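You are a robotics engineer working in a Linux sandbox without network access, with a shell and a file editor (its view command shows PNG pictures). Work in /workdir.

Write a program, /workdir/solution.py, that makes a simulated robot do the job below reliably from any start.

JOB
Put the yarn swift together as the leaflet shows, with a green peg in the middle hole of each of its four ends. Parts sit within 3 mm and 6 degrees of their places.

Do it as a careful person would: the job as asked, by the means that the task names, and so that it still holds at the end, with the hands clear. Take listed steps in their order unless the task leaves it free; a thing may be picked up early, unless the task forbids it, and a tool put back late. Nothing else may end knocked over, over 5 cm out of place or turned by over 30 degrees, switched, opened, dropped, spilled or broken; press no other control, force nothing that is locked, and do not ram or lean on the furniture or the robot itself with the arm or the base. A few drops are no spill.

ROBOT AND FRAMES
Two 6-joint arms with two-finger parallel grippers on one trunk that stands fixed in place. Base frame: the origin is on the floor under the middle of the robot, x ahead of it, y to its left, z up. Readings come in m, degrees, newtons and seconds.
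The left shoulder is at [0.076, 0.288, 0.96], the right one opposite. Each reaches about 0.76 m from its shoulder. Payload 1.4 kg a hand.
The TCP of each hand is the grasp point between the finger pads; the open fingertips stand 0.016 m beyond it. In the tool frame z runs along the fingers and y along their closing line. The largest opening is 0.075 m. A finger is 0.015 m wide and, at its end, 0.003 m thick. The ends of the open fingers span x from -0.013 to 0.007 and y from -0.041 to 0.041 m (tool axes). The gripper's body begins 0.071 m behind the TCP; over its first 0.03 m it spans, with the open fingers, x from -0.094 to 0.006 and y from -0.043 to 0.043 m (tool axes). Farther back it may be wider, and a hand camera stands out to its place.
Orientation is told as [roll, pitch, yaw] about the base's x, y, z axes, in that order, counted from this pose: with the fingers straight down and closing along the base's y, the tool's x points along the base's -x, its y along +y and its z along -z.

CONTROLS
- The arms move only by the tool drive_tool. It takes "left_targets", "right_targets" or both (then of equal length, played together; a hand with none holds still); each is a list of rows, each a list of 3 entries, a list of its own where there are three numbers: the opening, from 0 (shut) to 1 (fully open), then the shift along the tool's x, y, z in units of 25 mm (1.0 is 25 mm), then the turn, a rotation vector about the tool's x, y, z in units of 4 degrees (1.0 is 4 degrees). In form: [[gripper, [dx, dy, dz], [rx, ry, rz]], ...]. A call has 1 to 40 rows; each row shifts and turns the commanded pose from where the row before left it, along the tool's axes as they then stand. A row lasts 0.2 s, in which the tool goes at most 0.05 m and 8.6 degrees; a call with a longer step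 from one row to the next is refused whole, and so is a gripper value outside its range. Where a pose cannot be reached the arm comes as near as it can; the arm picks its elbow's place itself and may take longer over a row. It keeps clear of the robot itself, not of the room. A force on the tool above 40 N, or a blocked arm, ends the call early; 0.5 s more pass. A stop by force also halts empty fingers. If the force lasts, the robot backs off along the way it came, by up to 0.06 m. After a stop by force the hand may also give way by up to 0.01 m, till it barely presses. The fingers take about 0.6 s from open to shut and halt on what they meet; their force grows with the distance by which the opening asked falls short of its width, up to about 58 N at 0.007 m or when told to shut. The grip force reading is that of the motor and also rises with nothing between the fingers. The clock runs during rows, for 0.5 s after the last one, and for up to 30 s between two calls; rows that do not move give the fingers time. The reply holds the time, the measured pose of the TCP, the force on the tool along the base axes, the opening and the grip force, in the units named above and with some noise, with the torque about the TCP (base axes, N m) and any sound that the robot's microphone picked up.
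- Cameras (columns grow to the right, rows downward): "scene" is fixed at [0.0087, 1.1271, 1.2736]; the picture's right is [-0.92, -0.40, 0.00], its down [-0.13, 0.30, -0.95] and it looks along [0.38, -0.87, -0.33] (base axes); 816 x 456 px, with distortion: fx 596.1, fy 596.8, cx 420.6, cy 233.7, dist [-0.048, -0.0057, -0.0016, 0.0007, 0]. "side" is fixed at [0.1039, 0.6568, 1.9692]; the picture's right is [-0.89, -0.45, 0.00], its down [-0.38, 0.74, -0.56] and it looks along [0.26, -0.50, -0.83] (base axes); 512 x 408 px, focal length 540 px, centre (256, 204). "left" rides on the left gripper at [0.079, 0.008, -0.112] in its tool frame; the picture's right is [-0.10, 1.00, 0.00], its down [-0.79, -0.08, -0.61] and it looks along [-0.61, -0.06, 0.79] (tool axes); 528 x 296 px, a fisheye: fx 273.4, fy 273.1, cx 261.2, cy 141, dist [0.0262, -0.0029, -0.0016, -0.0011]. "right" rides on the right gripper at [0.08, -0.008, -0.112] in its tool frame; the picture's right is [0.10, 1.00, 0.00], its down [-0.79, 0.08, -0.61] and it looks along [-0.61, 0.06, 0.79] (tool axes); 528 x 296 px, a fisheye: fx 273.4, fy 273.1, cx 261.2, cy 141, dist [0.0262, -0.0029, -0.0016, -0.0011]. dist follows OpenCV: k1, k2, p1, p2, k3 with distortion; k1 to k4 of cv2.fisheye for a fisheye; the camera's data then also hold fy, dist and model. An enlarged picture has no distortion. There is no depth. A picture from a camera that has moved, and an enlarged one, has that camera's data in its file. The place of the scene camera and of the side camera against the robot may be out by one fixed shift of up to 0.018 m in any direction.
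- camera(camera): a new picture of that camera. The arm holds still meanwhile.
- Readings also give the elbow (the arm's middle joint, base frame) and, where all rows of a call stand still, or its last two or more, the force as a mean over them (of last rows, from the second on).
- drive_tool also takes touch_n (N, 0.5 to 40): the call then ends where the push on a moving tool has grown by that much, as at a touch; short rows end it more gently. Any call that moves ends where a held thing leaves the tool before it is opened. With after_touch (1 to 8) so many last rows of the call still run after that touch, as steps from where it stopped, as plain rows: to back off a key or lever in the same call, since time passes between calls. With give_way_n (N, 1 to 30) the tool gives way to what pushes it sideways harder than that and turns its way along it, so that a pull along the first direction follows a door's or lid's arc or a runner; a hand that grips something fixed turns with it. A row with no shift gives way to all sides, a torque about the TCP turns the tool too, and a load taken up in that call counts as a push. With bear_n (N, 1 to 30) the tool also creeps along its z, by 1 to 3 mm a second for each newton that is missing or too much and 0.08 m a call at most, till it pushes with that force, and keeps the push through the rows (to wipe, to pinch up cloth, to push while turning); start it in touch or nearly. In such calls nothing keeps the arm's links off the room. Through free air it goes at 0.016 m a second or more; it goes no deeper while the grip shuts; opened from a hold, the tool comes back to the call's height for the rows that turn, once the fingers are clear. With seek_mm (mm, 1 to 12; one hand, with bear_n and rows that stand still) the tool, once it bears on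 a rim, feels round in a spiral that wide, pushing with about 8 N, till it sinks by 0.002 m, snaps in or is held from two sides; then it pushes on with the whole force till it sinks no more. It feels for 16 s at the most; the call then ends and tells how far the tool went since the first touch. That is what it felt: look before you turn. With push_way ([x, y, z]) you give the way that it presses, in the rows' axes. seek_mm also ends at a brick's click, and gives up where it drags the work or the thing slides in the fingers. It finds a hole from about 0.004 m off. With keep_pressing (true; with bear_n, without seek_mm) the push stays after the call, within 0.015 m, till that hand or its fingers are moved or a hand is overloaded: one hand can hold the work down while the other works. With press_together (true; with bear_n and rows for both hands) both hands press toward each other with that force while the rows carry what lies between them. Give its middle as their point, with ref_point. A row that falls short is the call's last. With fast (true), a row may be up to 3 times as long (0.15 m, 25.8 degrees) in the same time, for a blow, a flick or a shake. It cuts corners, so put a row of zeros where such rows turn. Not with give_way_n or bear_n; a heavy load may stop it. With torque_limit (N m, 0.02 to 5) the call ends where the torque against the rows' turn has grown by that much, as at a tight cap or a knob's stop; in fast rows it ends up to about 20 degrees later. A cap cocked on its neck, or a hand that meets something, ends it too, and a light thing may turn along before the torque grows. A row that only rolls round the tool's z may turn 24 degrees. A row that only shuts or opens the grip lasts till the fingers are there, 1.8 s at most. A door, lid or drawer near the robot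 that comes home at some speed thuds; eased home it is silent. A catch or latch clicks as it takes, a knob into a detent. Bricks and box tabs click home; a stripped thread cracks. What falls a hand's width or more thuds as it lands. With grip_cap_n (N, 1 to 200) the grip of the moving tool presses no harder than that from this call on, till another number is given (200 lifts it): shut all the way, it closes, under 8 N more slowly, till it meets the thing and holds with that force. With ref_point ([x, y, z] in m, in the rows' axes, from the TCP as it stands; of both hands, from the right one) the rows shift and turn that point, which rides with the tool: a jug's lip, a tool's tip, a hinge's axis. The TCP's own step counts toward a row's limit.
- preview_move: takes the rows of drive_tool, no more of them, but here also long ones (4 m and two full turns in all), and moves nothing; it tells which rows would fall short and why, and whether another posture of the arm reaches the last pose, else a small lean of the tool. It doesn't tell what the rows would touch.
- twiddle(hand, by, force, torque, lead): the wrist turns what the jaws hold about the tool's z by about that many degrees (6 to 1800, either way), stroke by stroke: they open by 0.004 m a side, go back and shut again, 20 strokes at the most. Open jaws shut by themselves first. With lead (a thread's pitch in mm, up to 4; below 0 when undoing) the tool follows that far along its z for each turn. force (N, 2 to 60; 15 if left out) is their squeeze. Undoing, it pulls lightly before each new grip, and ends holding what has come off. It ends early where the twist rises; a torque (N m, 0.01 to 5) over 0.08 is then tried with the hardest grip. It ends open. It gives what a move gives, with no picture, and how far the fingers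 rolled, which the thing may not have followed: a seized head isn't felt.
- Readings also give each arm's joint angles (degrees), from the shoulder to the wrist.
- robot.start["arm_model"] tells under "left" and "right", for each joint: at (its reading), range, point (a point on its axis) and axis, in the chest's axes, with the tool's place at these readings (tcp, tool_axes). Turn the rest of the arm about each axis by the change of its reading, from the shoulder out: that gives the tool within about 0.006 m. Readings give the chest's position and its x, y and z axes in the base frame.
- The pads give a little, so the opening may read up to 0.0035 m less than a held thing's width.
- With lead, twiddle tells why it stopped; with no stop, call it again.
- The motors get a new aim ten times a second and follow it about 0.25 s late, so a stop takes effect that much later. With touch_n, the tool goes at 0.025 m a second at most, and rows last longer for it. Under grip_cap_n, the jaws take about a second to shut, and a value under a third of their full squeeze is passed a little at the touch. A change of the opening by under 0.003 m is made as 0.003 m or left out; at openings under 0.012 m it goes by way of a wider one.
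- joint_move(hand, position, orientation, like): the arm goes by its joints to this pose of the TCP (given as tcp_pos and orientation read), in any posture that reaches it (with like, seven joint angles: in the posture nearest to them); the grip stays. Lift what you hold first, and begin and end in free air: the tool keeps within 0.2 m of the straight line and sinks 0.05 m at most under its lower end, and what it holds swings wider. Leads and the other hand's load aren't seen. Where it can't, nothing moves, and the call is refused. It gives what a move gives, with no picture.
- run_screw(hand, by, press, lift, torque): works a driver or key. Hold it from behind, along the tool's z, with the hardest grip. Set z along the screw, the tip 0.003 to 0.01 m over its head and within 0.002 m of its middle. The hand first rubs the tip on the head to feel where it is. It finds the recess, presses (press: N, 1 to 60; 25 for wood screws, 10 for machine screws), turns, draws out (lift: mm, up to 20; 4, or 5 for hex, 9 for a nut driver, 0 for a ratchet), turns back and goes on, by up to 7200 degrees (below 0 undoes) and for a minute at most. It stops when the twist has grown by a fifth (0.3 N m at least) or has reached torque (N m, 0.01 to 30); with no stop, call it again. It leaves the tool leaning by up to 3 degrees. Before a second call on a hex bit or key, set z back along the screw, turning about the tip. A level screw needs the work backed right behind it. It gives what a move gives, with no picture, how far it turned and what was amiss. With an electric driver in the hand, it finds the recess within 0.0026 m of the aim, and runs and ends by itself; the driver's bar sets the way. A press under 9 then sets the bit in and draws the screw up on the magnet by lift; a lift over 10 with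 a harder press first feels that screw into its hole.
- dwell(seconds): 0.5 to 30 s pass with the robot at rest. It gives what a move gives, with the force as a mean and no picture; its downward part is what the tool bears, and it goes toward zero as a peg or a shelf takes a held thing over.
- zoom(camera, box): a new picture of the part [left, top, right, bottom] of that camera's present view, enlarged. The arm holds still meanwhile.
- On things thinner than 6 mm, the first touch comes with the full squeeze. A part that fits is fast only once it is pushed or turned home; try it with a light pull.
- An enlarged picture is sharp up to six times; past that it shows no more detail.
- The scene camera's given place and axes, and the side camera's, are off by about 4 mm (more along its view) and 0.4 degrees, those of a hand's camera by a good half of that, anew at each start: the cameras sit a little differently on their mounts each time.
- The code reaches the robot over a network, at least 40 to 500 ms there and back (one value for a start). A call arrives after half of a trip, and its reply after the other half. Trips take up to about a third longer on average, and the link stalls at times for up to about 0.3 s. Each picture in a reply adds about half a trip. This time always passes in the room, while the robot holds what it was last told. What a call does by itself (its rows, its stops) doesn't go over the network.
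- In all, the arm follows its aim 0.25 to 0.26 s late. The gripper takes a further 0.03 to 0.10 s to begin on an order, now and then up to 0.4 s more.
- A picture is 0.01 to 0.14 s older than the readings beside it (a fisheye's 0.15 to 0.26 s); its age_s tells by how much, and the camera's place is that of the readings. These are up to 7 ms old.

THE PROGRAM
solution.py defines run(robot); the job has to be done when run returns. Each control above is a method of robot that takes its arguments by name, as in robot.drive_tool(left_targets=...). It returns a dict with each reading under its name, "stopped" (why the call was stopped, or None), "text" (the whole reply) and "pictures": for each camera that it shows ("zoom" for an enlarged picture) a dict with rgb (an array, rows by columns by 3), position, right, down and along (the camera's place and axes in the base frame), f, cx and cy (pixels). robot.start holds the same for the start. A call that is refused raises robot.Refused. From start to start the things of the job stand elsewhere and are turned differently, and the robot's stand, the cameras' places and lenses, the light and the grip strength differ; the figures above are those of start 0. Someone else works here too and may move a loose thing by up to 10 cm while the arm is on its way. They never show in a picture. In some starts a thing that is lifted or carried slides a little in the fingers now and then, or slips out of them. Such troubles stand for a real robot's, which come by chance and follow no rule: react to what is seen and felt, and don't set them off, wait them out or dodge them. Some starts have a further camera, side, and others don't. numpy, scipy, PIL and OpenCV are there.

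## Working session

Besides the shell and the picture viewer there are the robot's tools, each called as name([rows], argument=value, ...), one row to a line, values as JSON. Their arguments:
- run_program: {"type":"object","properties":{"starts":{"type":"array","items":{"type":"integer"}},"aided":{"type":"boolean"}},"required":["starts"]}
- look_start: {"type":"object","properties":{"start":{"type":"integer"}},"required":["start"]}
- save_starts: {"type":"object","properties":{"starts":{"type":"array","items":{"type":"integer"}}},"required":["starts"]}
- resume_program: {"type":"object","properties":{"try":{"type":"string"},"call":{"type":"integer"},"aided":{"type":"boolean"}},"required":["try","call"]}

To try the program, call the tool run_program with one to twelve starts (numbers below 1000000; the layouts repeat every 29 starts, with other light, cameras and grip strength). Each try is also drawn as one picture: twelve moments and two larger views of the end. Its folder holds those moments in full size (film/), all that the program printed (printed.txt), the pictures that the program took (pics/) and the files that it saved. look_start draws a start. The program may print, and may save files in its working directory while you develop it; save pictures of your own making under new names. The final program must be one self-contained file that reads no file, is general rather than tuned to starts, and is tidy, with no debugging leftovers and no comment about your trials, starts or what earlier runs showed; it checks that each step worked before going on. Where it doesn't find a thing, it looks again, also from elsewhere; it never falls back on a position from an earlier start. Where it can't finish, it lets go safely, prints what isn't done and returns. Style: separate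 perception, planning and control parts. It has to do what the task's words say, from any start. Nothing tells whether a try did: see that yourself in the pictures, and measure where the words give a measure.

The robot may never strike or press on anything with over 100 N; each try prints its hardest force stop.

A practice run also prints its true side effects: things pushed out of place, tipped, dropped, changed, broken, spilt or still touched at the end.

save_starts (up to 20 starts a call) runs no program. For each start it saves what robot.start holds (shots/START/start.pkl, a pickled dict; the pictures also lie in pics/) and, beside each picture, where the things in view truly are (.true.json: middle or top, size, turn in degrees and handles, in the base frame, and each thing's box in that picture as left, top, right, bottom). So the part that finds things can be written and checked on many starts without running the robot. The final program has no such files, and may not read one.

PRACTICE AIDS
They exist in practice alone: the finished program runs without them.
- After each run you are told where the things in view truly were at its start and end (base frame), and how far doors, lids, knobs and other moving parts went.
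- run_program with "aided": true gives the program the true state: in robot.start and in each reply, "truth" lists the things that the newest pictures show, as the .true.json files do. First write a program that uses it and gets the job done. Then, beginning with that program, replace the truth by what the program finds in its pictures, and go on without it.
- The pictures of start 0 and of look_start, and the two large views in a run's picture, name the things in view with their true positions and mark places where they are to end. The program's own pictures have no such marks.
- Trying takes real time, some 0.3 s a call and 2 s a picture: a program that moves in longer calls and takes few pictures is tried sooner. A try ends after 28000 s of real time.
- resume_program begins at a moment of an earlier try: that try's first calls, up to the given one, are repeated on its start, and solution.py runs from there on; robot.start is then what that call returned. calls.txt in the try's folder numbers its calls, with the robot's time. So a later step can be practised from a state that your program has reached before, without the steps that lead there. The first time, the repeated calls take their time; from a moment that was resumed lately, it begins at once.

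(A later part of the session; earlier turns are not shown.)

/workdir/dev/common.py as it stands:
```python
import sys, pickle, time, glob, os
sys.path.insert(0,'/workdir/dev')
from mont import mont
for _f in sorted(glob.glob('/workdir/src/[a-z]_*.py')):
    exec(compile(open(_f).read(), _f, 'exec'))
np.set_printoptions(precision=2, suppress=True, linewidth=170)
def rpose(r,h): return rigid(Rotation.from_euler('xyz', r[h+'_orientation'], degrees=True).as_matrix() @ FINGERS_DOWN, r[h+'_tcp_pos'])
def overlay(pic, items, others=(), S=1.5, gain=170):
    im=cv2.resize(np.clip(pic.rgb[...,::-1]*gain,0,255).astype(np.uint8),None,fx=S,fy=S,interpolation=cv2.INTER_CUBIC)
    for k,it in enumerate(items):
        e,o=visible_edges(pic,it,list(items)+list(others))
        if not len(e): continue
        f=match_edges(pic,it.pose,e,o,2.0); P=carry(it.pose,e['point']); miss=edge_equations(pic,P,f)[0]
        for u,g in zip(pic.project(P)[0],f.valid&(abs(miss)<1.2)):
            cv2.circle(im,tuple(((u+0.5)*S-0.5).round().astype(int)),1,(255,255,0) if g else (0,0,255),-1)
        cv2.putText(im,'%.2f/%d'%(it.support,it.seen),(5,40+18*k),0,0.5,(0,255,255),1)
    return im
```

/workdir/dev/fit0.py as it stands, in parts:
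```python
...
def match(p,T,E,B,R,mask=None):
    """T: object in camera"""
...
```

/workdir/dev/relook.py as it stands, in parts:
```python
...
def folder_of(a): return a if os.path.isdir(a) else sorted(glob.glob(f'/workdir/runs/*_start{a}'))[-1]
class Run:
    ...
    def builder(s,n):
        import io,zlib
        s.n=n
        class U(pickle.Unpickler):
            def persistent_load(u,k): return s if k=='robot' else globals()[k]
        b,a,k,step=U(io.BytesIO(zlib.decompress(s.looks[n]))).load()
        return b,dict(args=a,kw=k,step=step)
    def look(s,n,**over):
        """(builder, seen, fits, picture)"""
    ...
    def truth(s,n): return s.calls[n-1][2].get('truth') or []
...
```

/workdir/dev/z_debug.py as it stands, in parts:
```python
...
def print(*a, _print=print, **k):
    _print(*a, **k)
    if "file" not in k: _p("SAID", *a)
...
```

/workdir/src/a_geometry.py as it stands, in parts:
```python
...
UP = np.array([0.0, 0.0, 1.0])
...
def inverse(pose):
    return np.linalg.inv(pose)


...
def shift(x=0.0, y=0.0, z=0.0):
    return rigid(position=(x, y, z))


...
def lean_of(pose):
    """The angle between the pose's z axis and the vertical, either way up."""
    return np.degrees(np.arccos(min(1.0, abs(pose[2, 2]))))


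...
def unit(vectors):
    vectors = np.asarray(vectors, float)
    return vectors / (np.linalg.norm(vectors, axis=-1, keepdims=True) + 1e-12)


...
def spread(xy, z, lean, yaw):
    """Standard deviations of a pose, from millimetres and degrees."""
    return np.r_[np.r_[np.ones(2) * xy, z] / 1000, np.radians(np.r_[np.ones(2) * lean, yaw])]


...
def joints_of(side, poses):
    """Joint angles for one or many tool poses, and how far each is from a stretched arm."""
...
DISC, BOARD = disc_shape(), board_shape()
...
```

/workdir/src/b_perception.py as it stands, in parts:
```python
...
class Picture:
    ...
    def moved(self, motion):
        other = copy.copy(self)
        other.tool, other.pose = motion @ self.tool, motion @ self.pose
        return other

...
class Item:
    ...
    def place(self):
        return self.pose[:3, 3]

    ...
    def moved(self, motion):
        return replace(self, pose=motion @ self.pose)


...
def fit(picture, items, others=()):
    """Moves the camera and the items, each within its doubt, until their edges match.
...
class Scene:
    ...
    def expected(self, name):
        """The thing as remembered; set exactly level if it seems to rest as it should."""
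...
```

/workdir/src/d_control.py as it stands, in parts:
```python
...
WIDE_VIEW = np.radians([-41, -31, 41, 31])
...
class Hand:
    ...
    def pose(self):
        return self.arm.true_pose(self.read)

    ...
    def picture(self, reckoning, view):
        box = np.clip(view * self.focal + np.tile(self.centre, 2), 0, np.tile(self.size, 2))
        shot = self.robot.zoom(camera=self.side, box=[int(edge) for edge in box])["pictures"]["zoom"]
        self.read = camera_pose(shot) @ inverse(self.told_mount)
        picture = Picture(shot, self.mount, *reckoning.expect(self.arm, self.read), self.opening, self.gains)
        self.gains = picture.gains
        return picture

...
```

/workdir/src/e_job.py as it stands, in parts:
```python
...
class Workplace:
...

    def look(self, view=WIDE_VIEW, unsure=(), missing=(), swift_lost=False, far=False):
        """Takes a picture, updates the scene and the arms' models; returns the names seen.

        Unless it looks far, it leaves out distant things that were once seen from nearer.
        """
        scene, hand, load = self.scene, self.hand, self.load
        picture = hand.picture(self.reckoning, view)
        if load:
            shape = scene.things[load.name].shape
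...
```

```bash
cd /workdir; awk '/STEP first peg #202/,/STEP fourth/' runs/045_start65/trace.txt | grep -v -E "^ +(jaw)" | cut -c1-150 | awk 'NR<60 || NR>128' 
```

```text
STEP first peg #202 seat [0.406 0.084 0.788] yaw 60 errors [-0.0 0.2 -0.2 0.4 -0.7 -1.1][1 4 -1] [0.3 0.2 0.1 -4.3 -1.3 -3.2][-18 -2 -1]
TAKE first peg #202 t=316.9 left tilt 35 x0 spins 300 240 cost 9 at [0.312 -0.207 0.764]
  #206 l p196 p397 W[-3 -2] grasp[-3.0 1.7 104.3][0.6 -0.8 0.2]
     nudge err[0.5 -0.4 0.5] lag[0.7 1.0 -0.2] F[0 -0 0] w40.3
  #208 l p182 p399 W[-3 -1] grasp[-1.3 -1.7 60.7][0.2 -0.6 -0.1]
     nudge err[1.3 -0.7 -0.5] lag[0.8 0.2 0.1] F[-1 1 0] w40.3
  #210 l p180 W[-3 -0] grasp[-0.8 1.1 -2.0][-0.2 1.4 0.0]
     nudge err[0.6 -1.4 -0.0] lag[-0.0 -0.4 1.3] F[1 -2 -0] w40.3
  #212 l p194 W[-4 -2] grasp[-1.4 2.1 -0.3][0.1 -0.2 -0.1]
     nudge err[1.8 -1.3 1.9] lag[-0.1 -0.3 2.0] F[-0 2 1] w40.3
  #214 l p175 W[-4 -1] grasp[2.4 1.1 1.4][0.0 -0.7 -0.0]
  #217 l p198 p399 W[-3 -2] h12.6 m[209.6 -222.2] l1.6 t0.0 above12.2
   > steady second peg right tilt 42 spin 240
   !! 219 right hand out of reach, approached as far as the arm can: row 7 (row 7: the arm would meet the other arm; short by 0.016 m and 2.0 degrees)
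   !! 220 right hand out of reach, approached as far as the arm can: row 2 (row 2: the arm would meet the other arm; short by 0.006 m and 1.0 degrees)
  #221 r p394 W[-4 -4]
SAID Trying again: the swift is not where it was.
   > recover
   !! 223 left hand out of reach, approached as far as the arm can: row 3 (row 3: the arm would meet the other arm; short by 0.008 m and 0.0 degrees)
   !! 225 right hand out of reach, approached as far as the arm can: row 3 (row 3: joint 4 at its end (1 is at the shoulder); short by 0.013 m and 0.0
   !! 226 right hand out of reach, approached as far as the arm can: row 1 (row 1: joint 4 at its end (1 is at the shoulder); short by 0.003 m and 0.0
   > search_swift
  #229 l p179 p297 ba91 ft64 lo96 up93 W[-1 2] h196.2 m[-163.9 -107.3] l11.7 t0.0 above195.1
   > steady second peg right tilt 42 spin 0
   !! 231 right hand out of reach, approached as far as the arm can: row 17 (row 17: the arm would meet the other arm; short by 0.012 m and 2.0 degree
   !! 232 right hand out of reach, approached as far as the arm can: row 1 (row 1: the arm would meet the other arm; short by 0.014 m and 2.0 degrees)
  #233 r p299 ba72 ft79 lo99 up99 W[-2 2]
   !! 234 right hand out of reach, approached as far as the arm can: row 3 (row 3: the arm would meet the other arm; short by 0.006 m and 1.0 degrees)
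     nudge err[-5.6 -54.4 50.6] lag[-0.0 -1.4 1.2] F[0 0 0] w39.5
  #235 r p299 ba73 ft81 lo99 up99 W[-1 1]
   !! 236 right hand out of reach, approached as far as the arm can: row 2 (row 2: the arm would meet the other arm; short by 0.006 m and 1.0 degrees)
     nudge err[-5.2 -52.9 50.0] lag[7.1 24.0 -50.0] F[-0 -1 -0] w39.5
  #237 r p299 ba73 ft79 lo99 up99 W[-1 1]
     nudge err[1.0 -53.4 46.7] lag[13.5 24.0 -50.0] F[1 1 0] w39.5
  #239 r p299 ba81 ft92 lo99 up99 W[-1 0]
     nudge err[1.4 -53.3 46.6] lag[13.8 24.0 -50.0] F[-0 2 0] w39.5
  #241 r p299 ba76 ft93 lo99 up99 W[-0 -0]
     nudge err[0.7 -52.5 47.3] lag[13.7 24.0 -50.0] F[-0 0 0] w39.5
  #243 r p299 ba85 ft92 lo99 up99 W[-0 -1]
     nudge err[2.1 -52.9 47.5] lag[13.9 24.0 -50.0] F[-1 -0 -1] w39.5
  #245 r p299 ba76 ft96 lo99 up99 W[0 -1]
     nudge err[1.3 -50.7 51.4] lag[12.9 24.0 -50.0] F[0 1 -0] w39.5
  #247 r p299 ba75 ft92 lo99 up99 W[-1 -0]
     nudge err[1.4 -51.2 51.9] lag[12.6 24.0 -50.0] F[-1 -1 -0] w39.5
  #249 r p299 ba74 ft92 lo99 up99 W[-1 0]
     nudge err[1.5 -51.2 51.9] lag[12.5 24.0 -50.0] F[0 0 -0] w39.5
  #251 r p299 ba76 ft93 lo99 up99 W[-1 0]
     nudge err[0.6 -50.3 52.0] lag[12.3 24.0 -50.0] F[-1 0 -0] w39.5
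  #253 r p299 ba74 ft93 lo99 up98 W[-1 -0]
     nudge err[2.6 -51.1 53.6] lag[12.9 24.0 -50.0] F[-1 0 0] w39.5
  #255 r p299 ba74 ft92 lo99 up99 W[0 -1]
     nudge err[-0.2 -51.8 51.2] lag[11.6 24.0 -50.0] F[0 1 -0] w39.5
  #257 r p299 ba81 ft88 lo99 up99 W[-1 -1]
     nudge err[2.2 -51.8 51.1] lag[13.7 24.0 -50.0] F[-0 0 0] w39.5
  #259 r p299 ba76 ft89 lo99 up99 W[-0 -1]
     nudge err[0.6 -52.0 49.2] lag[12.9 24.0 -50.0] F[1 -0 1] w39.5
  #261 r p299 ba75 ft85 lo99 up98 W[-1 -0]
     nudge err[1.2 -50.8 50.1] lag[13.6 24.0 -50.0] F[-0 -0 -0] w39.5
  #263 r p299 ba91 ft85 lo99 up99 W[-1 -0]
     nudge err[0.2 -16.7 39.5] lag[4.1 24.0 -50.0] F[0 0 -1] w39.5
  #335 r p299 ba84 ft99 lo99 up99 W[-1 -0]
     nudge err[0.4 -17.0 39.2] lag[4.3 24.0 -50.0] F[1 -1 1] w39.5
  #337 r p299 ba82 ft99 lo99 up99 W[-1 -0]
     nudge err[-0.9 -17.3 37.9] lag[4.2 24.0 -50.0] F[-0 -3 -1] w39.5
  #339 r p299 ba87 ft99 lo99 up99 W[-1 0]
     nudge err[1.5 -18.3 37.3] lag[5.4 24.0 -50.0] F[0 1 1] w39.5
  #341 r p299 ba77 ft99 lo99 up99 W[-0 -1]
     nudge err[0.0 -17.7 38.2] lag[4.3 24.0 -50.0] F[0 0 0] w39.5
  #343 r p299 ba79 ft99 lo99 up99 W[-0 -1]
     nudge err[1.0 -15.7 40.2] lag[4.3 24.0 -50.0] F[-1 1 -1] w39.5
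SAID Trying again: the hand did not get to the second peg.
   > recover
   !! 347 right hand out of reach, approached as far as the arm can: row 6 (row 6: the arm would meet the other arm; short by 0.008 m and 0.0 degrees)
   !! 348 right hand out of reach, approached as far as the arm can: row 1 (row 1: the arm would meet the other arm; short by 0.003 m and 0.0 degrees)
   > search_swift
  #352 l p184 p296 ba91 ft70 lo96 up90 W[-1 1] h194.6 m[-164.0 -106.2] l12.3 t0.0 above193.6
     nudge err[-0.5 0.9 -0.6] lag[-1.0 1.3 15.6] F[-1 0 1] w14.3
  #355 l p198 ba94 ft98 lo99 up97 W[-2 2] h42.0 m[1.2 0.8] l1.2 t0.0 above41.5
   > plug_in
  #356 l p181 ft99 lo99 up99 W[-2 2] h41.9 m[0.9 1.0] l1.3 t0.0 above41.6
     nudge err[0.5 -0.0 -0.1] lag[0.1 -0.2 16.4] F[-2 -0 -1] w14.3
  #358 l p183 ft99 lo99 up99 W[-3 1] h24.8 m[-4.0 2.7] l1.5 t0.0 above24.3 hand[-4.9 -0.1 2.1][0.0 2.8 0.0]
     nudge err[-0.3 -1.6 1.1] lag[0.3 -1.3 16.9] F[-1 1 0] w14.3
  #360 l p185 ft99 lo99 up99 W[-3 1] h20.0 m[-1.4 -1.2] l0.3 t0.0 above19.5 hand[-5.0 -0.1 2.2][0.1 2.7 0.0]
     nudge err[2.0 -1.0 1.3] lag[1.5 -0.4 16.5] F[-1 0 0] w14.3
  #362 l p188 ft99 lo99 up99 W[-2 2] h20.0 m[0.6 -0.9] l0.5 t0.0 above19.6 hand[-5.1 -0.1 2.2][0.0 2.7 0.0]
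     nudge err[0.8 -0.8 0.5] lag[0.5 -0.1 15.9] F[-1 -0 0] w14.3
  #364 l p185 ft99 lo99 up99 W[-2 2] h19.3 m[-0.8 -0.6] l0.3 t0.0 above19.0 hand[-5.0 -0.1 2.2][0.1 2.6 0.0]
     nudge err[0.8 -0.5 0.3] lag[0.6 -0.0 16.0] F[-1 1 -0] w14.3
  #366 l p184 ft99 lo99 up99 W[-2 3] h19.1 m[-0.9 0.1] l0.4 t0.0 above18.5 hand[-5.0 -0.1 2.2][0.1 2.7 0.0]
     nudge err[0.9 -1.2 1.6] lag[0.5 -0.1 16.5] F[1 -0 -1] w14.3
  #368 l p187 ft99 lo99 up99 W[-2 2] h20.2 m[-0.8 0.2] l0.2 t0.0 above20.1 hand[-5.0 -0.1 2.2][0.1 2.6 0.0]
     nudge err[1.3 -0.7 0.3] lag[0.8 0.5 15.3] F[-0 -0 0] w14.3
  #370 l p187 ft99 lo99 up99 W[-2 3] h16.8 m[-0.5 -0.0] l0.7 t0.0 above15.6 hand[-5.0 -0.1 2.2][0.0 2.6 0.0]
     nudge err[2.0 -1.6 2.1] lag[0.4 0.2 15.8] F[1 -2 -1] w14.3
  #372 l p190 ft99 lo99 up99 W[-2 3] h17.3 m[-0.1 0.2] l0.5 t0.0 above17.0 hand[-5.0 -0.0 2.2][0.2 2.6 0.0]
     nudge err[0.6 -0.1 0.3] lag[-0.6 0.8 14.4] F[-0 -0 0] w14.3
  #374 l p193 ft99 lo99 up99 W[-2 3] h15.8 m[-1.7 0.3] l0.1 t0.0 above15.5 hand[-5.0 -0.1 2.2][0.1 2.5 0.0]
     nudge err[0.7 -1.6 0.4] lag[-0.6 0.1 15.0] F[-0 1 1] w14.3
  #376 l p192 ft99 lo99 up99 W[-3 2] h14.6 m[-1.7 0.2] l0.2 t0.0 above14.2 hand[-5.0 -0.1 2.2][0.0 2.6 0.0]
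     nudge err[-0.4 -0.5 -1.0] lag[-0.3 1.0 15.2] F[0 -0 -0] w14.3
  #378 l p198 ft99 lo98 up99 W[-3 2] h10.0 m[-1.6 -0.1] l0.3 t0.0 above9.7 hand[-5.0 -0.1 2.2][0.1 2.5 0.0]
     nudge err[1.8 -0.7 1.1] lag[1.1 0.9 16.7] F[0 -0 1] w14.3
  #380 l p196 ft99 lo99 up99 W[-3 2] h9.1 m[-1.6 0.1] l1.4 t0.0 above7.0 hand[-5.0 -0.0 2.2][0.1 2.5 0.0] spin-1.1
     nudge err[1.9 -0.9 1.9] lag[0.2 0.7 16.5] F[1 -1 -1] w14.3
  #382 l p197 ft99 lo99 up99 W[-2 2] h9.1 m[-1.7 0.0] l0.2 t0.0 above9.5 hand[-5.1 -0.0 2.2][0.2 2.6 0.0] spin-1.2
     nudge err[0.6 -0.4 1.2] lag[-0.7 1.2 15.2] F[-0 1 -0] w14.3
  #384 l p196 ft99 lo99 up99 W[-2 3] h9.1 m[-1.6 0.1] l0.8 t0.0 above7.5 hand[-5.1 -0.0 2.2][0.2 2.6 0.0]
     nudge err[1.0 -1.4 0.1] lag[-0.8 0.9 14.3] F[0 -0 0] w14.3
  #386 l p191 ft99 lo98 up98 W[-3 2] h9.1 m[-1.7 0.1] l1.0 t0.0 above7.3 hand[-5.2 -0.1 2.2][0.1 2.7 0.0] spin-1.1
    press 4
  #388 l p197 ft99 lo99 up99 W[-2 2] h7.2 m[-1.6 0.4] l1.7 t0.0 above4.9
     nudge err[-0.3 0.2 -0.5] lag[-0.8 1.6 13.3] F[-1 -0 0] w14.3
  #390 l p195 ft99 lo99 up98 W[-2 2] h7.1 m[-1.6 0.4] l1.5 t0.0 above5.3 hand[-5.2 -0.0 2.2][0.1 2.6 0.0]
    press 4
  #392 l p196 ft99 lo99 up98 W[-2 2] h6.4 m[-1.7 0.3] l1.1 t0.0 above5.4 hand[-5.3 -0.1 2.3][-0.0 2.6 0.0]
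     nudge err[1.0 -0.1 -1.6] lag[0.5 0.8 14.3] F[0 -0 0] w14.3
  #394 l p197 ft99 lo99 up99 W[-2 2] h6.0 m[-1.6 0.3] l1.7 t0.0 above3.4
    press 4
  #396 l p195 ft99 lo99 up99 W[-2 2] h5.7 m[-1.7 0.4] l2.7 t0.0 above1.9 hand[-5.3 -0.1 2.2][0.1 2.8 0.0]
     nudge err[0.8 -0.0 0.1] lag[-1.3 2.1 13.2] F[0 -0 0] w14.3
  #398 l p196 ft99 lo99 up98 W[-2 3] h5.7 m[-1.7 0.2] l1.4 t0.0 above4.5 hand[-5.4 -0.1 2.2][0.1 2.9 0.0]
    press 4
  #400 l p196 ft95 lo99 up99 W[-2 3] h5.6 m[-1.7 0.2] l1.7 t0.0 above3.4 hand[-5.5 -0.1 2.2][0.1 3.0 0.0]
     nudge err[0.1 0.6 -0.8] lag[-0.3 1.5 13.4] F[-1 -0 0] w14.3
  #402 l p195 ft99 lo99 up99 W[-2 4] h5.6 m[-1.6 0.2] l1.5 t0.0 above3.6 hand[-5.5 -0.1 2.3][0.1 2.8 0.0]
    press 4
  #404 l p196 ft99 lo99 up99 W[-2 3] h1.0 m[-1.9 0.3] l1.9 t0.0 above0.4 hand[-5.7 -0.1 2.3][0.1 3.0 0.0] spin1.5
   > let_go
  #407 l p199 ba89 ft99 lo99 up99 W[-2 2] h-0.8 m[0.9 0.1] l0.3 t0.0 spin1.7
STEP fourth peg #407 seat [0.445 -0.056 0.788] yaw 151 errors [0.2 0.6 -0.3 0.2 -0.8 -1.6][0 3 -1] [0.2 0.3 0.1 -4.4 -1.5 -3.1][-18 -1 -2]
```

```bash
cd /workdir; awk '/STEP first peg #300/,/END/' runs/045_start35/trace.txt | grep -v -E "^ +(jaw)" | cut -c1-150 | head -70; grep -h "!!" runs/045_start*/trace.txt | cut -c1-130 | head -40
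```

```text
STEP first peg #300 seat [0.489 0.098 0.788] yaw 31 errors [-0.0 0.2 -0.2 4.1 -0.2 1.9][16 2 -3] [0.0 0.2 0.2 -6.9 -2.1 3.0][-27 5 5]
TAKE first peg #300 t=475.1 left tilt 42 x0 spins 300 285 cost 15 at [0.341 -0.260 0.764]
  #304 l p166 W[-4 -0] grasp[1.1 4.4 105.2][0.2 -0.5 0.7]
     nudge err[-0.5 -0.1 -1.6] lag[-0.2 -2.2 0.3] F[1 0 1] w39.4
  #306 l p183 W[1 -10] grasp[-12.9 0.7 59.0][0.4 0.7 -0.4]
     nudge err[0.7 -2.6 4.6] lag[0.8 -3.8 3.4] F[-1 2 -0] w39.4
  #308 l p162 W[1 -9] grasp[1.8 -1.6 65.7][-0.2 -0.4 -0.2]
     nudge err[0.0 -2.1 0.0] lag[0.5 -3.1 -0.4] F[-0 0 -0] w39.4
  #310 l p164 W[3 -14] grasp[-6.6 -0.6 -0.2][-0.6 -0.8 0.3]
   !! 311 left hand out of reach, approached as far as the arm can: row 8 (row 8: the arm would meet the other arm; short by 0.005 m and 0.0 degrees)
     nudge err[0.5 -1.1 -10.9] lag[1.1 -2.8 0.7] F[1 -2 2] w39.4
  #312 l p176 W[1 -10] grasp[5.8 0.1 48.9][0.6 -0.3 0.2]
   !! 313 left hand out of reach, approached as far as the arm can: row 1 (row 1: the arm would meet the other arm; short by 0.006 m and 0.0 degrees)
     nudge err[3.2 -6.3 -12.4] lag[0.9 -3.5 12.5] F[-0 1 1] w39.4
  #314 l p173 W[1 -10] grasp[5.5 0.2 49.0][0.4 -0.6 0.2]
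   !! 315 left hand out of reach, approached as far as the arm can: row 3 (row 3: the arm would meet the other arm; short by 0.004 m and 0.0 degrees)
     nudge err[2.5 -3.0 -11.2] lag[-2.0 1.1 25.6] F[2 -6 1] w39.4
  #316 l p180 W[2 -10] grasp[1.4 0.1 48.9][0.5 0.7 0.0]
     nudge err[0.8 -3.1 3.4] lag[-3.5 2.5 38.8] F[-0 -0 0] w39.4
  #318 l p157 W[3 -12] grasp[-2.3 -0.8 2.9][-0.4 -0.8 0.0]
     nudge err[0.3 -0.7 -5.1] lag[-3.8 3.6 36.2] F[-0 2 0] w39.4
  #320 l p162 W[4 -14] grasp[-2.6 0.1 -5.5][-0.3 -0.1 0.0]
     nudge err[-0.2 -2.1 -0.3] lag[-3.9 2.9 41.9] F[-3 4 0] w39.4
  #322 l p171 W[2 -13] grasp[1.3 1.0 -0.7][0.5 0.5 -0.5]
  #326 l 
   > steady second peg right tilt 20 spin 15
   !! 328 right hand out of reach, approached as far as the arm can: row 3 (row 3: the arm would meet the other arm; short by 0.007 m and 1.0 degrees)
   !! 329 right hand out of reach, approached as far as the arm can: row 2 (row 2: the arm would meet the other arm; short by 0.007 m and 1.0 degrees)
  #330 r 
   !! 331 right hand out of reach, approached as far as the arm can: row 2 (row 2: joint 4 at its end (1 is at the shoulder); short by 0.009 m and 0.0
SAID Trying again: the swift is not where it was.
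   > recover
   !! 332 left hand out of reach, approached as far as the arm can: row 12 (row 12: the arm would meet the other arm; short by 0.004 m and 0.0 degrees
   !! 333 left hand out of reach, approached as far as the arm can: row 13 (row 13: the arm would meet the other arm; short by 0.004 m and 0.0 degrees
   !! 335 right hand out of reach, approached as far as the arm can: row 1 (row 1: joint 4 at its end (1 is at the shoulder); short by 0.003 m and 0.0
   !! 336 right hand out of reach, approached as far as the arm can: row 2 (row 2: joint 4 at its end (1 is at the shoulder); short by 0.012 m and 0.0
   !! 337 right hand out of reach, approached as far as the arm can: row 1 (row 1: the arm would meet the other arm; short by 0.011 m and 0.0 degrees)
   > search_swift
  #339 l p163 p299 p489 ba58 ft92 lo85 up94 W[2 1] h195.8 m[-216.5 -100.9] l8.1 t0.0 above195.7 hand[23.2 -0.1 -6.2][-0.5 -25.4 0.4] spin1.2
   > steady second peg right tilt 20 spin 0
   !! 341 right hand out of reach, approached as far as the arm can: row 1 (row 1: joint 4 at its end (1 is at the shoulder); short by 0.011 m and 0.0
  #343 r p298 p399 p499 ba91 ft77 lo99 up98 W[1 1]
     nudge err[1.1 0.5 1.1] lag[-1.0 -0.2 -0.2] F[0 -1 0] w39.7
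  #345 r p298 p399 ba94 ft82 lo99 up97 W[0 0]
     nudge err[-1.8 0.1 -0.5] lag[-2.3 -0.4 -0.9] F[0 0 2] w39.7
  #347 r p299 p399 ba90 ft94 lo99 up99 W[-0 0]
     nudge err[0.3 -0.9 1.3] lag[0.3 0.9 -0.6] F[2 0 0] w13.2
  #351 l p163 ba78 ft99 lo95 up94 W[0 0] h43.9 m[-1.2 0.5] l2.0 t0.0 above44.1 hand[21.3 0.0 -5.4][0.0 -23.7 0.5]
     nudge err[-0.4 -0.8 3.2] lag[1.2 0.5 2.4] F[1 -1 -1] w13.2
  #353 l up88 W[0 0]
  #354 l p159 p399 ba83 ft99 lo98 up89 W[0 0] h27.2 m[-2.7 1.0] l1.2 t0.0 above27.4 hand[20.0 0.2 -4.6][0.3 -22.5 0.5]
     nudge err[0.5 -1.0 1.3] lag[1.7 -0.7 -0.1] F[0 -0 1] w13.2
  #356 l up89 W[-0 0]
  #357 l p162 p399 ba77 ft99 lo98 up89 W[-0 0] h21.1 m[0.9 1.0] l1.0 t0.0 above21.3 hand[21.3 0.3 -5.2][0.2 -23.6 0.5]
     nudge err[1.4 -0.1 -0.1] lag[1.5 -1.0 -0.9] F[-2 1 -2] w13.2
  #359 l up89 W[-1 -1]
  #360 l p399 ba79 ft99 lo98 up90 W[-1 -0]
SAID Trying again: the first peg cannot be made out between the fingers.
   > recover
   > steady second peg right tilt 20 spin 0
  #367 r p296 p399 p499 ba84 ft67 lo99 up98 W[-0 0]
     nudge err[-0.1 1.0 0.2] lag[-1.7 0.6 -0.1] F[0 0 1] w39.7
  #369 r p297 p399 ba84 ft85 lo99 up97 W[-0 -0]
     nudge err[-0.1 -0.0 0.1] lag[-1.8 -0.1 -0.4] F[0 -0 0] w39.7
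  #371 r p299 p399 ba91 ft96 lo99 up99 W[-0 0]
     nudge err[-0.3 -1.5 2.6] lag[0.2 0.4 0.4] F[-3 1 -1] w13.0
  #375 l p161 p387 ba81 ft99 lo97 up95 W[-0 -1] h44.9 m[-1.7 0.6] l1.3 t0.0 above45.1 hand[19.7 0.5 -4.8][0.5 -22.1 0.6]
     nudge err[0.7 -0.3 4.4] lag[1.2 0.5 3.3] F[0 -0 1] w13.0
  #377 l up92 W[1 0]
  #378 l p162 p399 ba72 ft99 lo98 up92 W[0 1] h27.6 m[0.8 -1.0] l0.3 t0.0 above27.7 hand[19.8 0.2 -4.9][0.3 -22.1 0.5]
   !! 243 right hand out of reach, approached as far as the arm can: row 9 (row 9: the arm would meet the other arm; short by 0.01
   !! 244 right hand out of reach, approached as far as the arm can: row 1 (row 1: the arm would meet the other arm; short by 0.00
   !! 247 left hand out of reach, approached as far as the arm can: row 3 (row 3: the arm would meet the other arm; short by 0.01 
   !! 249 right hand out of reach, approached as far as the arm can: row 6 (row 6: joint 4 at its end (1 is at the shoulder); shor
   !! 311 left hand out of reach, approached as far as the arm can: row 8 (row 8: the arm would meet the other arm; short by 0.005
   !! 313 left hand out of reach, approached as far as the arm can: row 1 (row 1: the arm would meet the other arm; short by 0.006
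   !! 315 left hand out of reach, approached as far as the arm can: row 3 (row 3: the arm would meet the other arm; short by 0.004
   !! 328 right hand out of reach, approached as far as the arm can: row 3 (row 3: the arm would meet the other arm; short by 0.00
   !! 329 right hand out of reach, approached as far as the arm can: row 2 (row 2: the arm would meet the other arm; short by 0.00
   !! 331 right hand out of reach, approached as far as the arm can: row 2 (row 2: joint 4 at its end (1 is at the shoulder); shor
   !! 332 left hand out of reach, approached as far as the arm can: row 12 (row 12: the arm would meet the other arm; short by 0.0
   !! 333 left hand out of reach, approached as far as the arm can: row 13 (row 13: the arm would meet the other arm; short by 0.0
   !! 335 right hand out of reach, approached as far as the arm can: row 1 (row 1: joint 4 at its end (1 is at the shoulder); shor
   !! 336 right hand out of reach, approached as far as the arm can: row 2 (row 2: joint 4 at its end (1 is at the shoulder); shor
   !! 337 right hand out of reach, approached as far as the arm can: row 1 (row 1: the arm would meet the other arm; short by 0.01
   !! 341 right hand out of reach, approached as far as the arm can: row 1 (row 1: joint 4 at its end (1 is at the shoulder); shor
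   !! 435 left hand out of reach, approached as far as the arm can: row 27 (row 27: joint 4 at its end (1 is at the shoulder); sho
   !! 459 left hand out of reach, approached as far as the arm can: row 23 (row 23: joint 4 at its end (1 is at the shoulder); sho
   !! 470 left hand out of reach, approached as far as the arm can: row 28 (row 28: joint 4 at its end (1 is at the shoulder); sho
   !! 490 left hand out of reach, approached as far as the arm can: row 25 (row 25: joint 4 at its end (1 is at the shoulder); sho
   !! 502 left hand out of reach, approached as far as the arm can: row 24 (row 24: joint 4 at its end (1 is at the shoulder); sho
   !! 515 left hand out of reach, approached as far as the arm can: row 25 (row 25: joint 4 at its end (1 is at the shoulder); sho
   !! 128 stopped in row 6 (left hand): the held thing left the tool; the commanded pose is now the measured one
   !! 269 right hand out of reach, approached as far as the arm can: row 9 (row 9: the arm would meet the other arm; short by 0.00
   !! 270 right hand out of reach, approached as far as the arm can: row 1 (row 1: the arm would meet the other arm; short by 0.00
   !! 247 right hand out of reach, approached as far as the arm can: row 9 (row 9: the arm would meet the other arm; short by 0.00
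   !! 248 right hand out of reach, approached as far as the arm can: row 1 (row 1: the arm would meet the other arm; short by 0.00
   !! 251 left hand out of reach, approached as far as the arm can: row 3 (row 3: the arm would meet the other arm; short by 0.011
   !! 253 right hand out of reach, approached as far as the arm can: row 6 (row 6: joint 4 at its end (1 is at the shoulder); shor
   !! 74 left hand out of reach, approached as far as the arm can: row 22 (row 22: the arm can't take that pose from this posture;
   !! 75 left hand out of reach, approached as far as the arm can: row 7 (row 7: the arm can't take that pose from this posture; s
   !! 77 left hand out of reach, approached as far as the arm can: row 29 (row 29: the arm can't take that pose from this posture;
   !! 224 right hand out of reach, approached as far as the arm can: row 8 (row 8: the arm would meet the other arm; short by 0.02
   !! 225 right hand out of reach, approached as far as the arm can: row 2 (row 2: the arm would meet the other arm; short by 0.00
   !! 230 right hand out of reach, approached as far as the arm can: row 3 (row 3: joint 4 at its end (1 is at the shoulder); shor
   !! 231 right hand out of reach, approached as far as the arm can: row 1 (row 1: joint 4 at its end (1 is at the shoulder); shor
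   !! 219 right hand out of reach, approached as far as the arm can: row 7 (row 7: the arm would meet the other arm; short by 0.01
   !! 220 right hand out of reach, approached as far as the arm can: row 2 (row 2: the arm would meet the other arm; short by 0.00
   !! 223 left hand out of reach, approached as far as the arm can: row 3 (row 3: the arm would meet the other arm; short by 0.008
   !! 225 right hand out of reach, approached as far as the arm can: row 3 (row 3: joint 4 at its end (1 is at the shoulder); shor
```

```bash
cd /workdir/dev; python3 relook.py s35 304 306 310 322 326 351 | cut -c1-150; python3 - <<'EOF'
from relook import *
R=Run(folder_of('65')); print({k:v for k,v in R.calls[218][2].items() if k not in('truth',)})
EOF
grep -A12 "^219" ../runs/045_start65/calls.txt | cut -c1-200 | head -5
```

```text
304 ['first peg'] 3 0.66/180 | 0.56/214 | 0.66/180
306 ['first peg'] 3 0.22/218 | 0.83/218 | 0.83/218
310 ['first peg'] 3 0.32/214 | 0.64/214 | 0.64/214
322 ['first peg'] 1 0.71/214
326 [] 35 0.22/155 | 0.21/163 | 0.25/124 | 0.22/134 | 0.49/144 | 0.15/136
351 ['base', 'cross foot', 'first peg', 'lower arm', 'upper arm'] 36 0.16/179 | 0.29/106 | 0.28/128 | 0.28/151 | 0.63/143 0.54/190 0.77/97 1.00/75 0.9
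{'stopped': None, 'time_s': 347.8, 'left_tcp_pos': [0.3132, -0.2159, 0.8556], 'left_orientation': [-1.2, -35.5, -59.8], 'left_force': [-0.5, 1.5, -0.5], 'left_wrist_torque': [0.03, -0.01, -0.02], 'left_gripper_width': 0.0143, 'left_grasp_force': 55.6, 'left_joint angles': [64.0, 50.6, 0.0, 64.9, 29.1, 91.2, 3.4], 'left_elbow': [0.158, 0.0989, 1.1279], 'right_tcp_pos': [0.2426, -0.2975, 1.0162], 'right_orientation': [-0.6, -8.6, 7.4], 'right_force': [1.0, -0.7, 0.3], 'right_wrist_torque': [0.04, 0.0, -0.02], 'right_gripper_width': 0.0395, 'right_grasp_force': 0.1, 'right_joint angles': [1.8, -17.1, 0.0, 109.9, 78.6, 89.7, -5.5], 'right_elbow': [0.002, -0.3021, 1.212], 'right hand out of reach, approached as far as the arm can': 'row 7 (row 7: the arm would meet the other arm; short by 0.016 m and 2.0 degrees)', "right joints allow a turn about the tool's z of": [130.0, 0.0], 'chest position': [0.0, 0.0001, 0.96], 'chest axes': [[1.0, 0.0, 0.0], [0.0, 1.0, 0.0], [0.0, 0.0, 1.0]], 'pictures': {}}
219 347.8 s drive_tool
220 348.8 s drive_tool
221 348.8 s zoom
222 350.1 s drive_tool
223 351.3 s drive_tool
```

View /workdir/dev/m1.png

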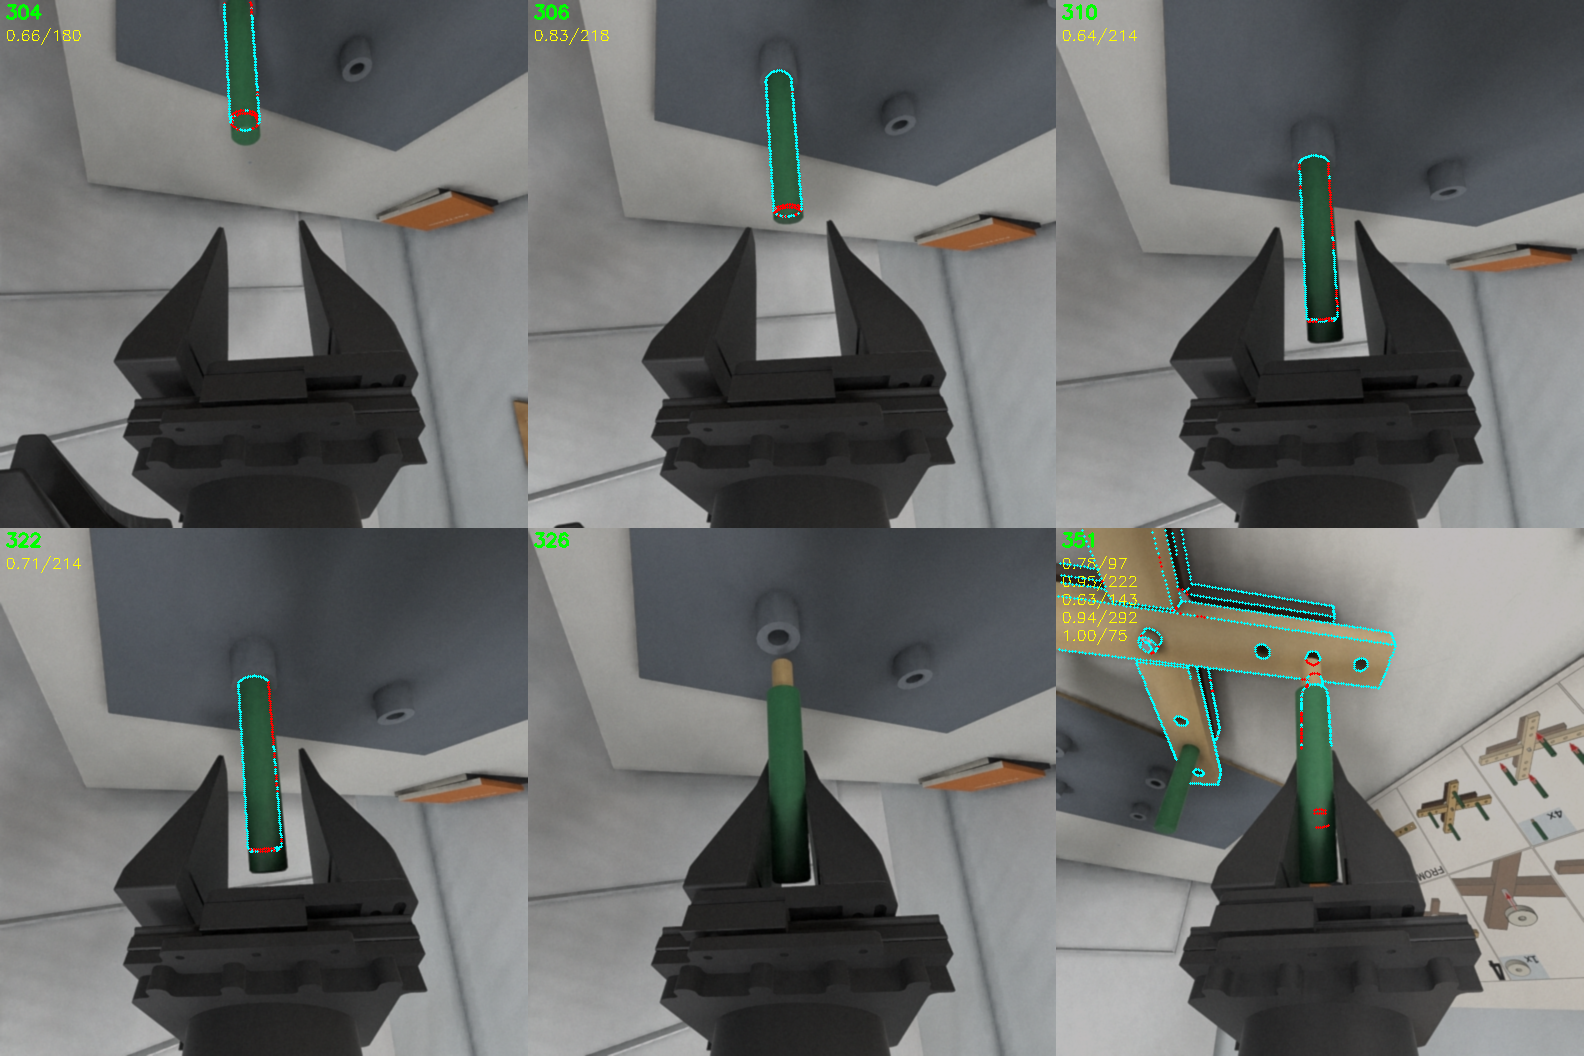

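```bash
cd /workdir/dev; cat > t67.py <<'EOF'
from relook import *
R=Run(folder_of(sys.argv[1])); name=sys.argv[2]
for n in map(int,sys.argv[3:]):
    b,seen,fits,q=R.look(n)
    p,items,others,(qq,res)=fits[0]
    g=items[0]
    print(n,'truth',[np.round(t['centre'],4).tolist() for t in R.truth(n) if 'yarn peg' in t['name']],'guess',np.round(g.place,4),'cam doubt',np.round(np.sqrt(np.diag(p.doubt))*[1e3,1e3,1e3,57.3,57.3,57.3],1), 'reach',g.reach)
    away=unit((g.place-p.eye)*(1,1,0))
    for d in (-24,-16,-8,0,8,16,24):
        out=[]
        for dz in (-8,0,8):
            q2,(it,)=fit(p,[g.moved(shift(*(away*d+UP*dz)/1000))],others)
            rel=inverse(q2.pose)@it.pose
            out.append('%.2f %s l%.1f'%(it.support,np.round(rel[:3,3]*1000),lean_of(it.pose)))
        print('  ',d,*out,sep=' | ')
EOF
python3 t67.py 35 "first peg" 304 306 310
```

```text
304 truth [[0.309, -0.01, 0.822], [0.344, -0.26, 0.798], [0.345, 0.134, 0.822], [0.454, -0.046, 0.822]] guess [ 0.34 -0.26  0.76] cam doubt [3.8 3.3 1.4 0.4 0.3 0.4] reach 0.008
   | -24 | 0.35 [ -15. -169.  142.] l0.3 | 0.20 [ -14. -161.  142.] l0.6 | 0.22 [ -14. -153.  142.] l0.6
   | -16 | 0.30 [ -15. -168.  148.] l0.8 | 0.23 [ -14. -160.  147.] l0.8 | 0.45 [ -14. -152.  147.] l0.4
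   | -8 | 0.34 [ -16. -167.  154.] l0.3 | 0.34 [ -16. -158.  155.] l0.2 | 0.94 [ -16. -149.  162.] l0.5
   | 0 | 0.50 [ -17. -165.  165.] l0.6 | 0.66 [ -17. -157.  162.] l0.5 | 0.99 [ -16. -149.  164.] l0.8
   | 8 | 0.61 [ -18. -163.  173.] l0.6 | 0.56 [ -17. -154.  173.] l0.6 | 0.99 [ -16. -149.  164.] l0.9
   | 16 | 0.34 [ -18. -161.  180.] l1.4 | 0.53 [ -17. -154.  173.] l0.6 | 0.26 [ -17. -147.  174.] l0.7
   | 24 | 0.31 [ -19. -160.  188.] l0.7 | 0.23 [ -18. -152.  187.] l0.8 | 0.26 [ -17. -146.  180.] l0.8
306 truth [[0.309, -0.01, 0.822], [0.344, -0.26, 0.798], [0.345, 0.134, 0.822], [0.454, -0.046, 0.822]] guess [ 0.34 -0.26  0.76] cam doubt [3.5 3.2 1.1 0.3 0.2 0.4] reach 0.008
   | -24 | 0.04 [  -9. -124.  136.] l0.2 | 0.10 [  -9. -116.  136.] l0.6 | 0.24 [  -9. -106.  141.] l0.3
   | -16 | 0.16 [ -10. -123.  141.] l0.3 | 0.17 [ -10. -114.  148.] l0.6 | 0.30 [  -9. -106.  141.] l0.4
   | -8 | 0.31 [  -9. -120.  157.] l0.4 | 0.17 [ -10. -114.  149.] l0.6 | 0.64 [  -8. -103.  155.] l0.5
   | 0 | 0.31 [  -9. -120.  157.] l0.3 | 0.22 [  -8. -113.  153.] l0.2 | 1.00 [  -8. -103.  160.] l0.9
   | 8 | 0.33 [  -9. -119.  161.] l0.6 | 0.77 [  -9. -109.  169.] l0.5 | 1.00 [  -8. -103.  160.] l0.9
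   | 16 | 0.42 [  -9. -116.  178.] l0.4 | 0.18 [  -9. -107.  176.] l0.7 | 0.49 [  -8. -101.  168.] l0.6
   | 24 | 0.43 [  -9. -116.  178.] l0.4 | 0.06 [  -9. -107.  182.] l0.8 | 0.45 [  -8. -101.  172.] l0.4
310 truth [[0.309, -0.01, 0.822], [0.344, -0.26, 0.798], [0.345, 0.134, 0.822], [0.454, -0.046, 0.822]] guess [ 0.34 -0.27  0.76] cam doubt [3.6 3.2 1.1 0.3 0.2 0.4] reach 0.008
   | -24 | 0.24 [ -4. -64. 131.] l0.5 | 0.24 [ -5. -58. 121.] l0.3 | 0.25 [ -3. -50. 122.] l0.7
   | -16 | 0.24 [ -4. -64. 132.] l0.5 | 0.32 [ -4. -57. 127.] l0.6 | 1.00 [ -4. -47. 136.] l0.7
   | -8 | 0.35 [ -5. -63. 139.] l0.8 | 0.41 [ -4. -56. 130.] l0.5 | 1.00 [ -4. -47. 136.] l0.7
   | 0 | 0.37 [ -5. -63. 140.] l1.0 | 0.32 [ -4. -52. 150.] l0.4 | 1.00 [ -4. -47. 136.] l0.7
   | 8 | 0.26 [ -5. -61. 152.] l0.2 | 0.68 [ -4. -53. 151.] l0.5 | 1.00 [ -4. -47. 137.] l0.8
   | 16 | 0.54 [ -6. -57. 164.] l0.4 | 0.67 [ -4. -53. 151.] l0.4 | 0.25 [ -3. -44. 148.] l0.7
   | 24 | 0.57 [ -6. -58. 166.] l0.3 | 0.61 [ -4. -53. 152.] l0.4 | 0.56 [ -2. -42. 153.] l1.0
```

```bash
cd /workdir/dev; cat > t68.py <<'EOF'
from relook import *
import re
for f in sys.argv[1:]:
    R=Run(f); print(f)
    for l in open(f+'/trace.txt'):
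        m=re.match(r'TAKE (\w+ peg) #(\d+) .* (left|right) tilt (\d+)',l)
        if not m: continue
        ns=[n for n in sorted(R.looks) if n>int(m[2])][:2]
        out=f'  {m[3][0]}{m[4]}'
        for n in ns:
            b,L=R.builder(n); h=b.hand; name=m[1]
            p=h.picture(b.reckoning,WIDE_VIEW); g=b.scene.expected(name); g=replace(g,spread=spread(5,10,1.2,.01))
            away=unit((g.place-p.eye)*(1,1,0)); best=None
            for d in (0,-8,8):
                for dz in (0,8,-8):
                    q,(it,)=fit(p,[g.moved(shift(*(away*d+UP*dz)/1000))],[])
                    if best is None or it.support>best[0].support: best=it,q
                    if best[0].support>0.97: break
                if best[0].support>0.97: break
            it,q=best; it=it.moved(p.pose@inverse(q.pose))
            out+=f' | sup {it.support:.2f} dz {1000*(it.place[2]-g.place[2]):5.1f} da {1000*(it.place-g.place)@away:5.1f} sd {1000*np.sqrt(p.doubt[2,2]):.1f}'
        print(out,np.round(joints_of(h.side,h.read)[0]),np.round(h.arm.errors[:6],1))
EOF
python3 t68.py ../runs/045_start{35,65,60,32,61,64,62} ../runs/041_start{14,31,32,35}
```

```text
../runs/045_start35
  r28 | sup 0.98 dz  -1.8 da   1.1 sd 1.3 | sup 0.97 dz  -0.5 da   0.2 sd 1.0 [ 18.  24. 102.  33.   0.  -6.] [ 0.  -0.1  0.3 -6.9 -2.   2.9]
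  r28 | sup 0.97 dz  -1.2 da  -1.7 sd 1.4 | sup 0.97 dz  -0.2 da  -0.1 sd 1.0 [ 22.   5. 127.  28.   6.   5.] [-0.1  0.3  0.1 -7.  -1.9  3.1]
  r20 | sup 1.00 dz  -2.7 da  -0.5 sd 1.3 | sup 0.96 dz  -1.9 da   0.3 sd 1.2 [ 4. 25. 98. 44.  5.  7.] [ 0.   0.3  0.2 -6.9 -2.   3.1]
  l42 | sup 1.00 dz   7.2 da   1.8 sd 1.4 | sup 1.00 dz   7.6 da   3.5 sd 1.1 [-66.  56.  52.  26.   5.   4.] [ 0.1  0.2 -0.2  4.1 -0.3  1.7]
../runs/045_start65
  r20 | sup 0.97 dz  -3.8 da   1.1 sd 1.2 | sup 0.91 dz  -3.0 da   0.8 sd 0.9 [ 15.  19. 105.  40.   0.   0.] [ 0.2  0.2  0.3 -4.6 -1.2 -3.1]
  l35 | sup 1.00 dz   4.8 da   0.8 sd 1.2 | sup 0.95 dz   4.4 da  -2.8 sd 1.0 [-64.  48.  63.  33.   1.   3.] [ 0.1  0.3 -0.2  0.4 -0.8 -1.3]
  r20 | sup 0.94 dz  -3.0 da  -0.7 sd 1.3 | sup 0.99 dz  -4.0 da   1.5 sd 1.2 [ -0.  17. 108.  39.   0.   1.] [ 0.2  0.3  0.  -4.4 -1.5 -3.1]
  r10 | sup 0.97 dz  -5.2 da   0.1 sd 1.3 | sup 0.96 dz  -3.3 da   0.8 sd 1.2 [ -2.   6. 121.  48.   1.   4.] [ 0.1  0.3  0.  -4.4 -1.4 -3. ]
../runs/045_start60
  r28 | sup 0.98 dz  -0.3 da  -1.4 sd 1.9 | sup 0.98 dz  -0.7 da  -0.3 sd 1.2 [20. 38. 80. 41. -3. -4.] [ 0.   0.4  0.5 -7.7  0.6 -1.3]
  l28 | sup 1.00 dz   2.9 da   2.3 sd 1.2 | sup 0.99 dz   2.9 da  -1.6 sd 0.9 [-51.  49.  58.  43.  -7.  -6.] [-0.3 -0.1  0.4  2.   2.6 -1.3]
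  r35 | sup 0.97 dz  -2.2 da   0.1 sd 1.4 | sup 0.94 dz  -1.2 da   0.6 sd 1.2 [ 5. 27. 99. 27. 13. 21.] [ 0.2  0.7  0.1 -7.4  0.1 -1.5]
../runs/045_start32
  r20 | sup 1.00 dz  -2.9 da   0.2 sd 1.0 | sup 0.98 dz  -0.5 da  -0.5 sd 0.8 [16. 36. 79. 45.  0.  1.] [-0.1  0.3  0.1 -0.4  0.   0. ]
  l42 | sup 1.00 dz   4.6 da  -1.6 sd 1.1 | sup 1.00 dz   2.2 da  -3.6 sd 0.9 [-57.  53.  59.  25.   7.   1.] [-0.  -0.1  0.2  0.9  1.1  8.5]
  r42 | sup 1.00 dz  -2.2 da   0.9 sd 1.0 | sup 1.00 dz  -2.6 da   0.5 sd 0.8 [  9.  24. 106.  14. -24. -29.] [-0.1  0.3  0.2 -0.4 -0.1  0. ]
  r20 | sup 1.00 dz  -0.8 da  -1.1 sd 1.1 | sup 0.92 dz  -2.7 da   0.7 sd 1.0 [  1.  16. 111.  34.   0.   1.] [-0.1  0.3  0.2 -0.4 -0.1  0.1]
../runs/045_start61
  r20 | sup 0.98 dz  -4.2 da   1.1 sd 1.0 | sup 0.95 dz  -2.0 da   0.7 sd 1.0 [16. 35. 81. 44. -0.  1.] [-0.4  0.3  0.2 -0.6  0.2  0.1]
  l42 | sup 1.00 dz   4.8 da   0.1 sd 1.2 | sup 1.00 dz   2.3 da  -2.6 sd 0.9 [-57.  54.  56.  27.   8.   2.] [-0.2 -0.1  0.1  1.1  1.2  8.6]Traceback (most recent call last):
  File "/workdir/dev/t68.py", line 12, in <module>
    p=h.picture(b.reckoning,WIDE_VIEW); g=b.scene.expected(name); g=replace(g,spread=spread(5,10,1.2,.01))
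                                          ~~~~~~~~~~~~~~~~^^^^^^
  File "/workdir/src/b_perception.py", line 469, in expected
    item = self.things[name]
           ~~~~~~~~~~~^^^^^^
KeyError: 'fourth peg'
```

```bash
cd /workdir/dev; sed -n 200,232p ../src/a_geometry.py; cat > t69.py <<'EOF'
from relook import *
import re
rows=[]
for f in sys.argv[2:]:
    R=Run(f); ns=[n for n in sorted(R.looks) if n>0 and n in R.files]
    last=None
    for n in ns:
        b,L=R.builder(n); h=b.hand
        if L['kw'].get('missing') or L['kw'].get('swift_lost'): continue
        j=joints_of(h.side,h.read)[0]
        if last is not None and last[0]==h.side and np.linalg.norm(j-last[1])<8: continue
        try: b,seen,fits,q=R.look(n)
        except Exception as e: continue
        h=b.hand
        its=[replace(b.scene.expected(k),spread=b.scene.expected(k).spread) for k in seen if not b.scene.things[k].held and b.scene.things[k].support>0.9 and b.scene.expected(k).spread[2]<0.001]
        if not its: continue
        q=copy.copy(q); q.doubt=np.diag(spread(0.5,15,2,0.1)**2)
        q2,res=fit(q,its,[v for k,v in b.scene.things.items() if k not in seen and v.shape is not BOARD or v.held])
        sd=np.sqrt(q2.doubt[2,2])
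        if sd>0.002 or min(i.support for i in res)<0.9: continue
        last=(h.side,j)
        rows.append(dict(run=f,side=h.side,n=n,read=h.read,tool=q2.tool,sd=sd,err=h.arm.errors.copy(),load=b.load.name if b.load else None))
pickle.dump(rows,open(sys.argv[1],'wb')); print(len(rows))
EOF
(python3 t69.py /tmp/z1.pkl ../runs/045_start{65,60,32,59} & python3 t69.py /tmp/z2.pkl ../runs/045_start{62,63,64,58}; wait)
```

```text
        return joints - offsets, slack

    def read_pose(self, pose):
        return forward(self.side, self.read_joints(pose)[0])

    def joint_errors(self, read):
        """By how much the true joint angles differ from their readings at this pose."""
        return joints_of(self.side, self.true_pose(read))[0] - joints_of(self.side, read)[0]

    def margin(self, poses):
        """The room left at each pose, true or as read: degrees to a joint's stop, or millimetres of stretch."""
        joints, slack = (np.array(both) for both in zip(self.read_joints(poses), joints_of(self.side, poses)))
        room = np.minimum(joints - JOINT_RANGE[:, 0], JOINT_RANGE[:, 1] - joints)
        return np.minimum(room.min(axis=-1), 1000 * slack).min(axis=0)

    def sensitivity(self, read):
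        """How the tool's true pose changes with each of the errors."""
        pose, steps = self.true_pose(read), np.eye(len(self.errors))
        return np.array([sway_between(pose, self.true_pose(read, 0.01 * step)) / 0.01 for step in steps]).T


# A finger's cross-sections along the tool's z: (z, rear x, front x, thickness).
FINGER_SECTIONS = [(0.016, -0.013, 0.005, 0.003), (0.0, -0.022, 0.006, 0.007),
                   (-0.02, -0.036, 0.006, 0.014), (-0.058, -0.08, 0.006, 0.029),
                   (-0.075, -0.094, 0.006, 0.029)]
PALM = ((-0.094, -0.048, -0.2), (0.006, 0.048, -0.064))


def corners(low, high):
    return np.array(list(itertools.product(*zip(low, high))), float)


def gripper_hulls(opening):
209
190
```

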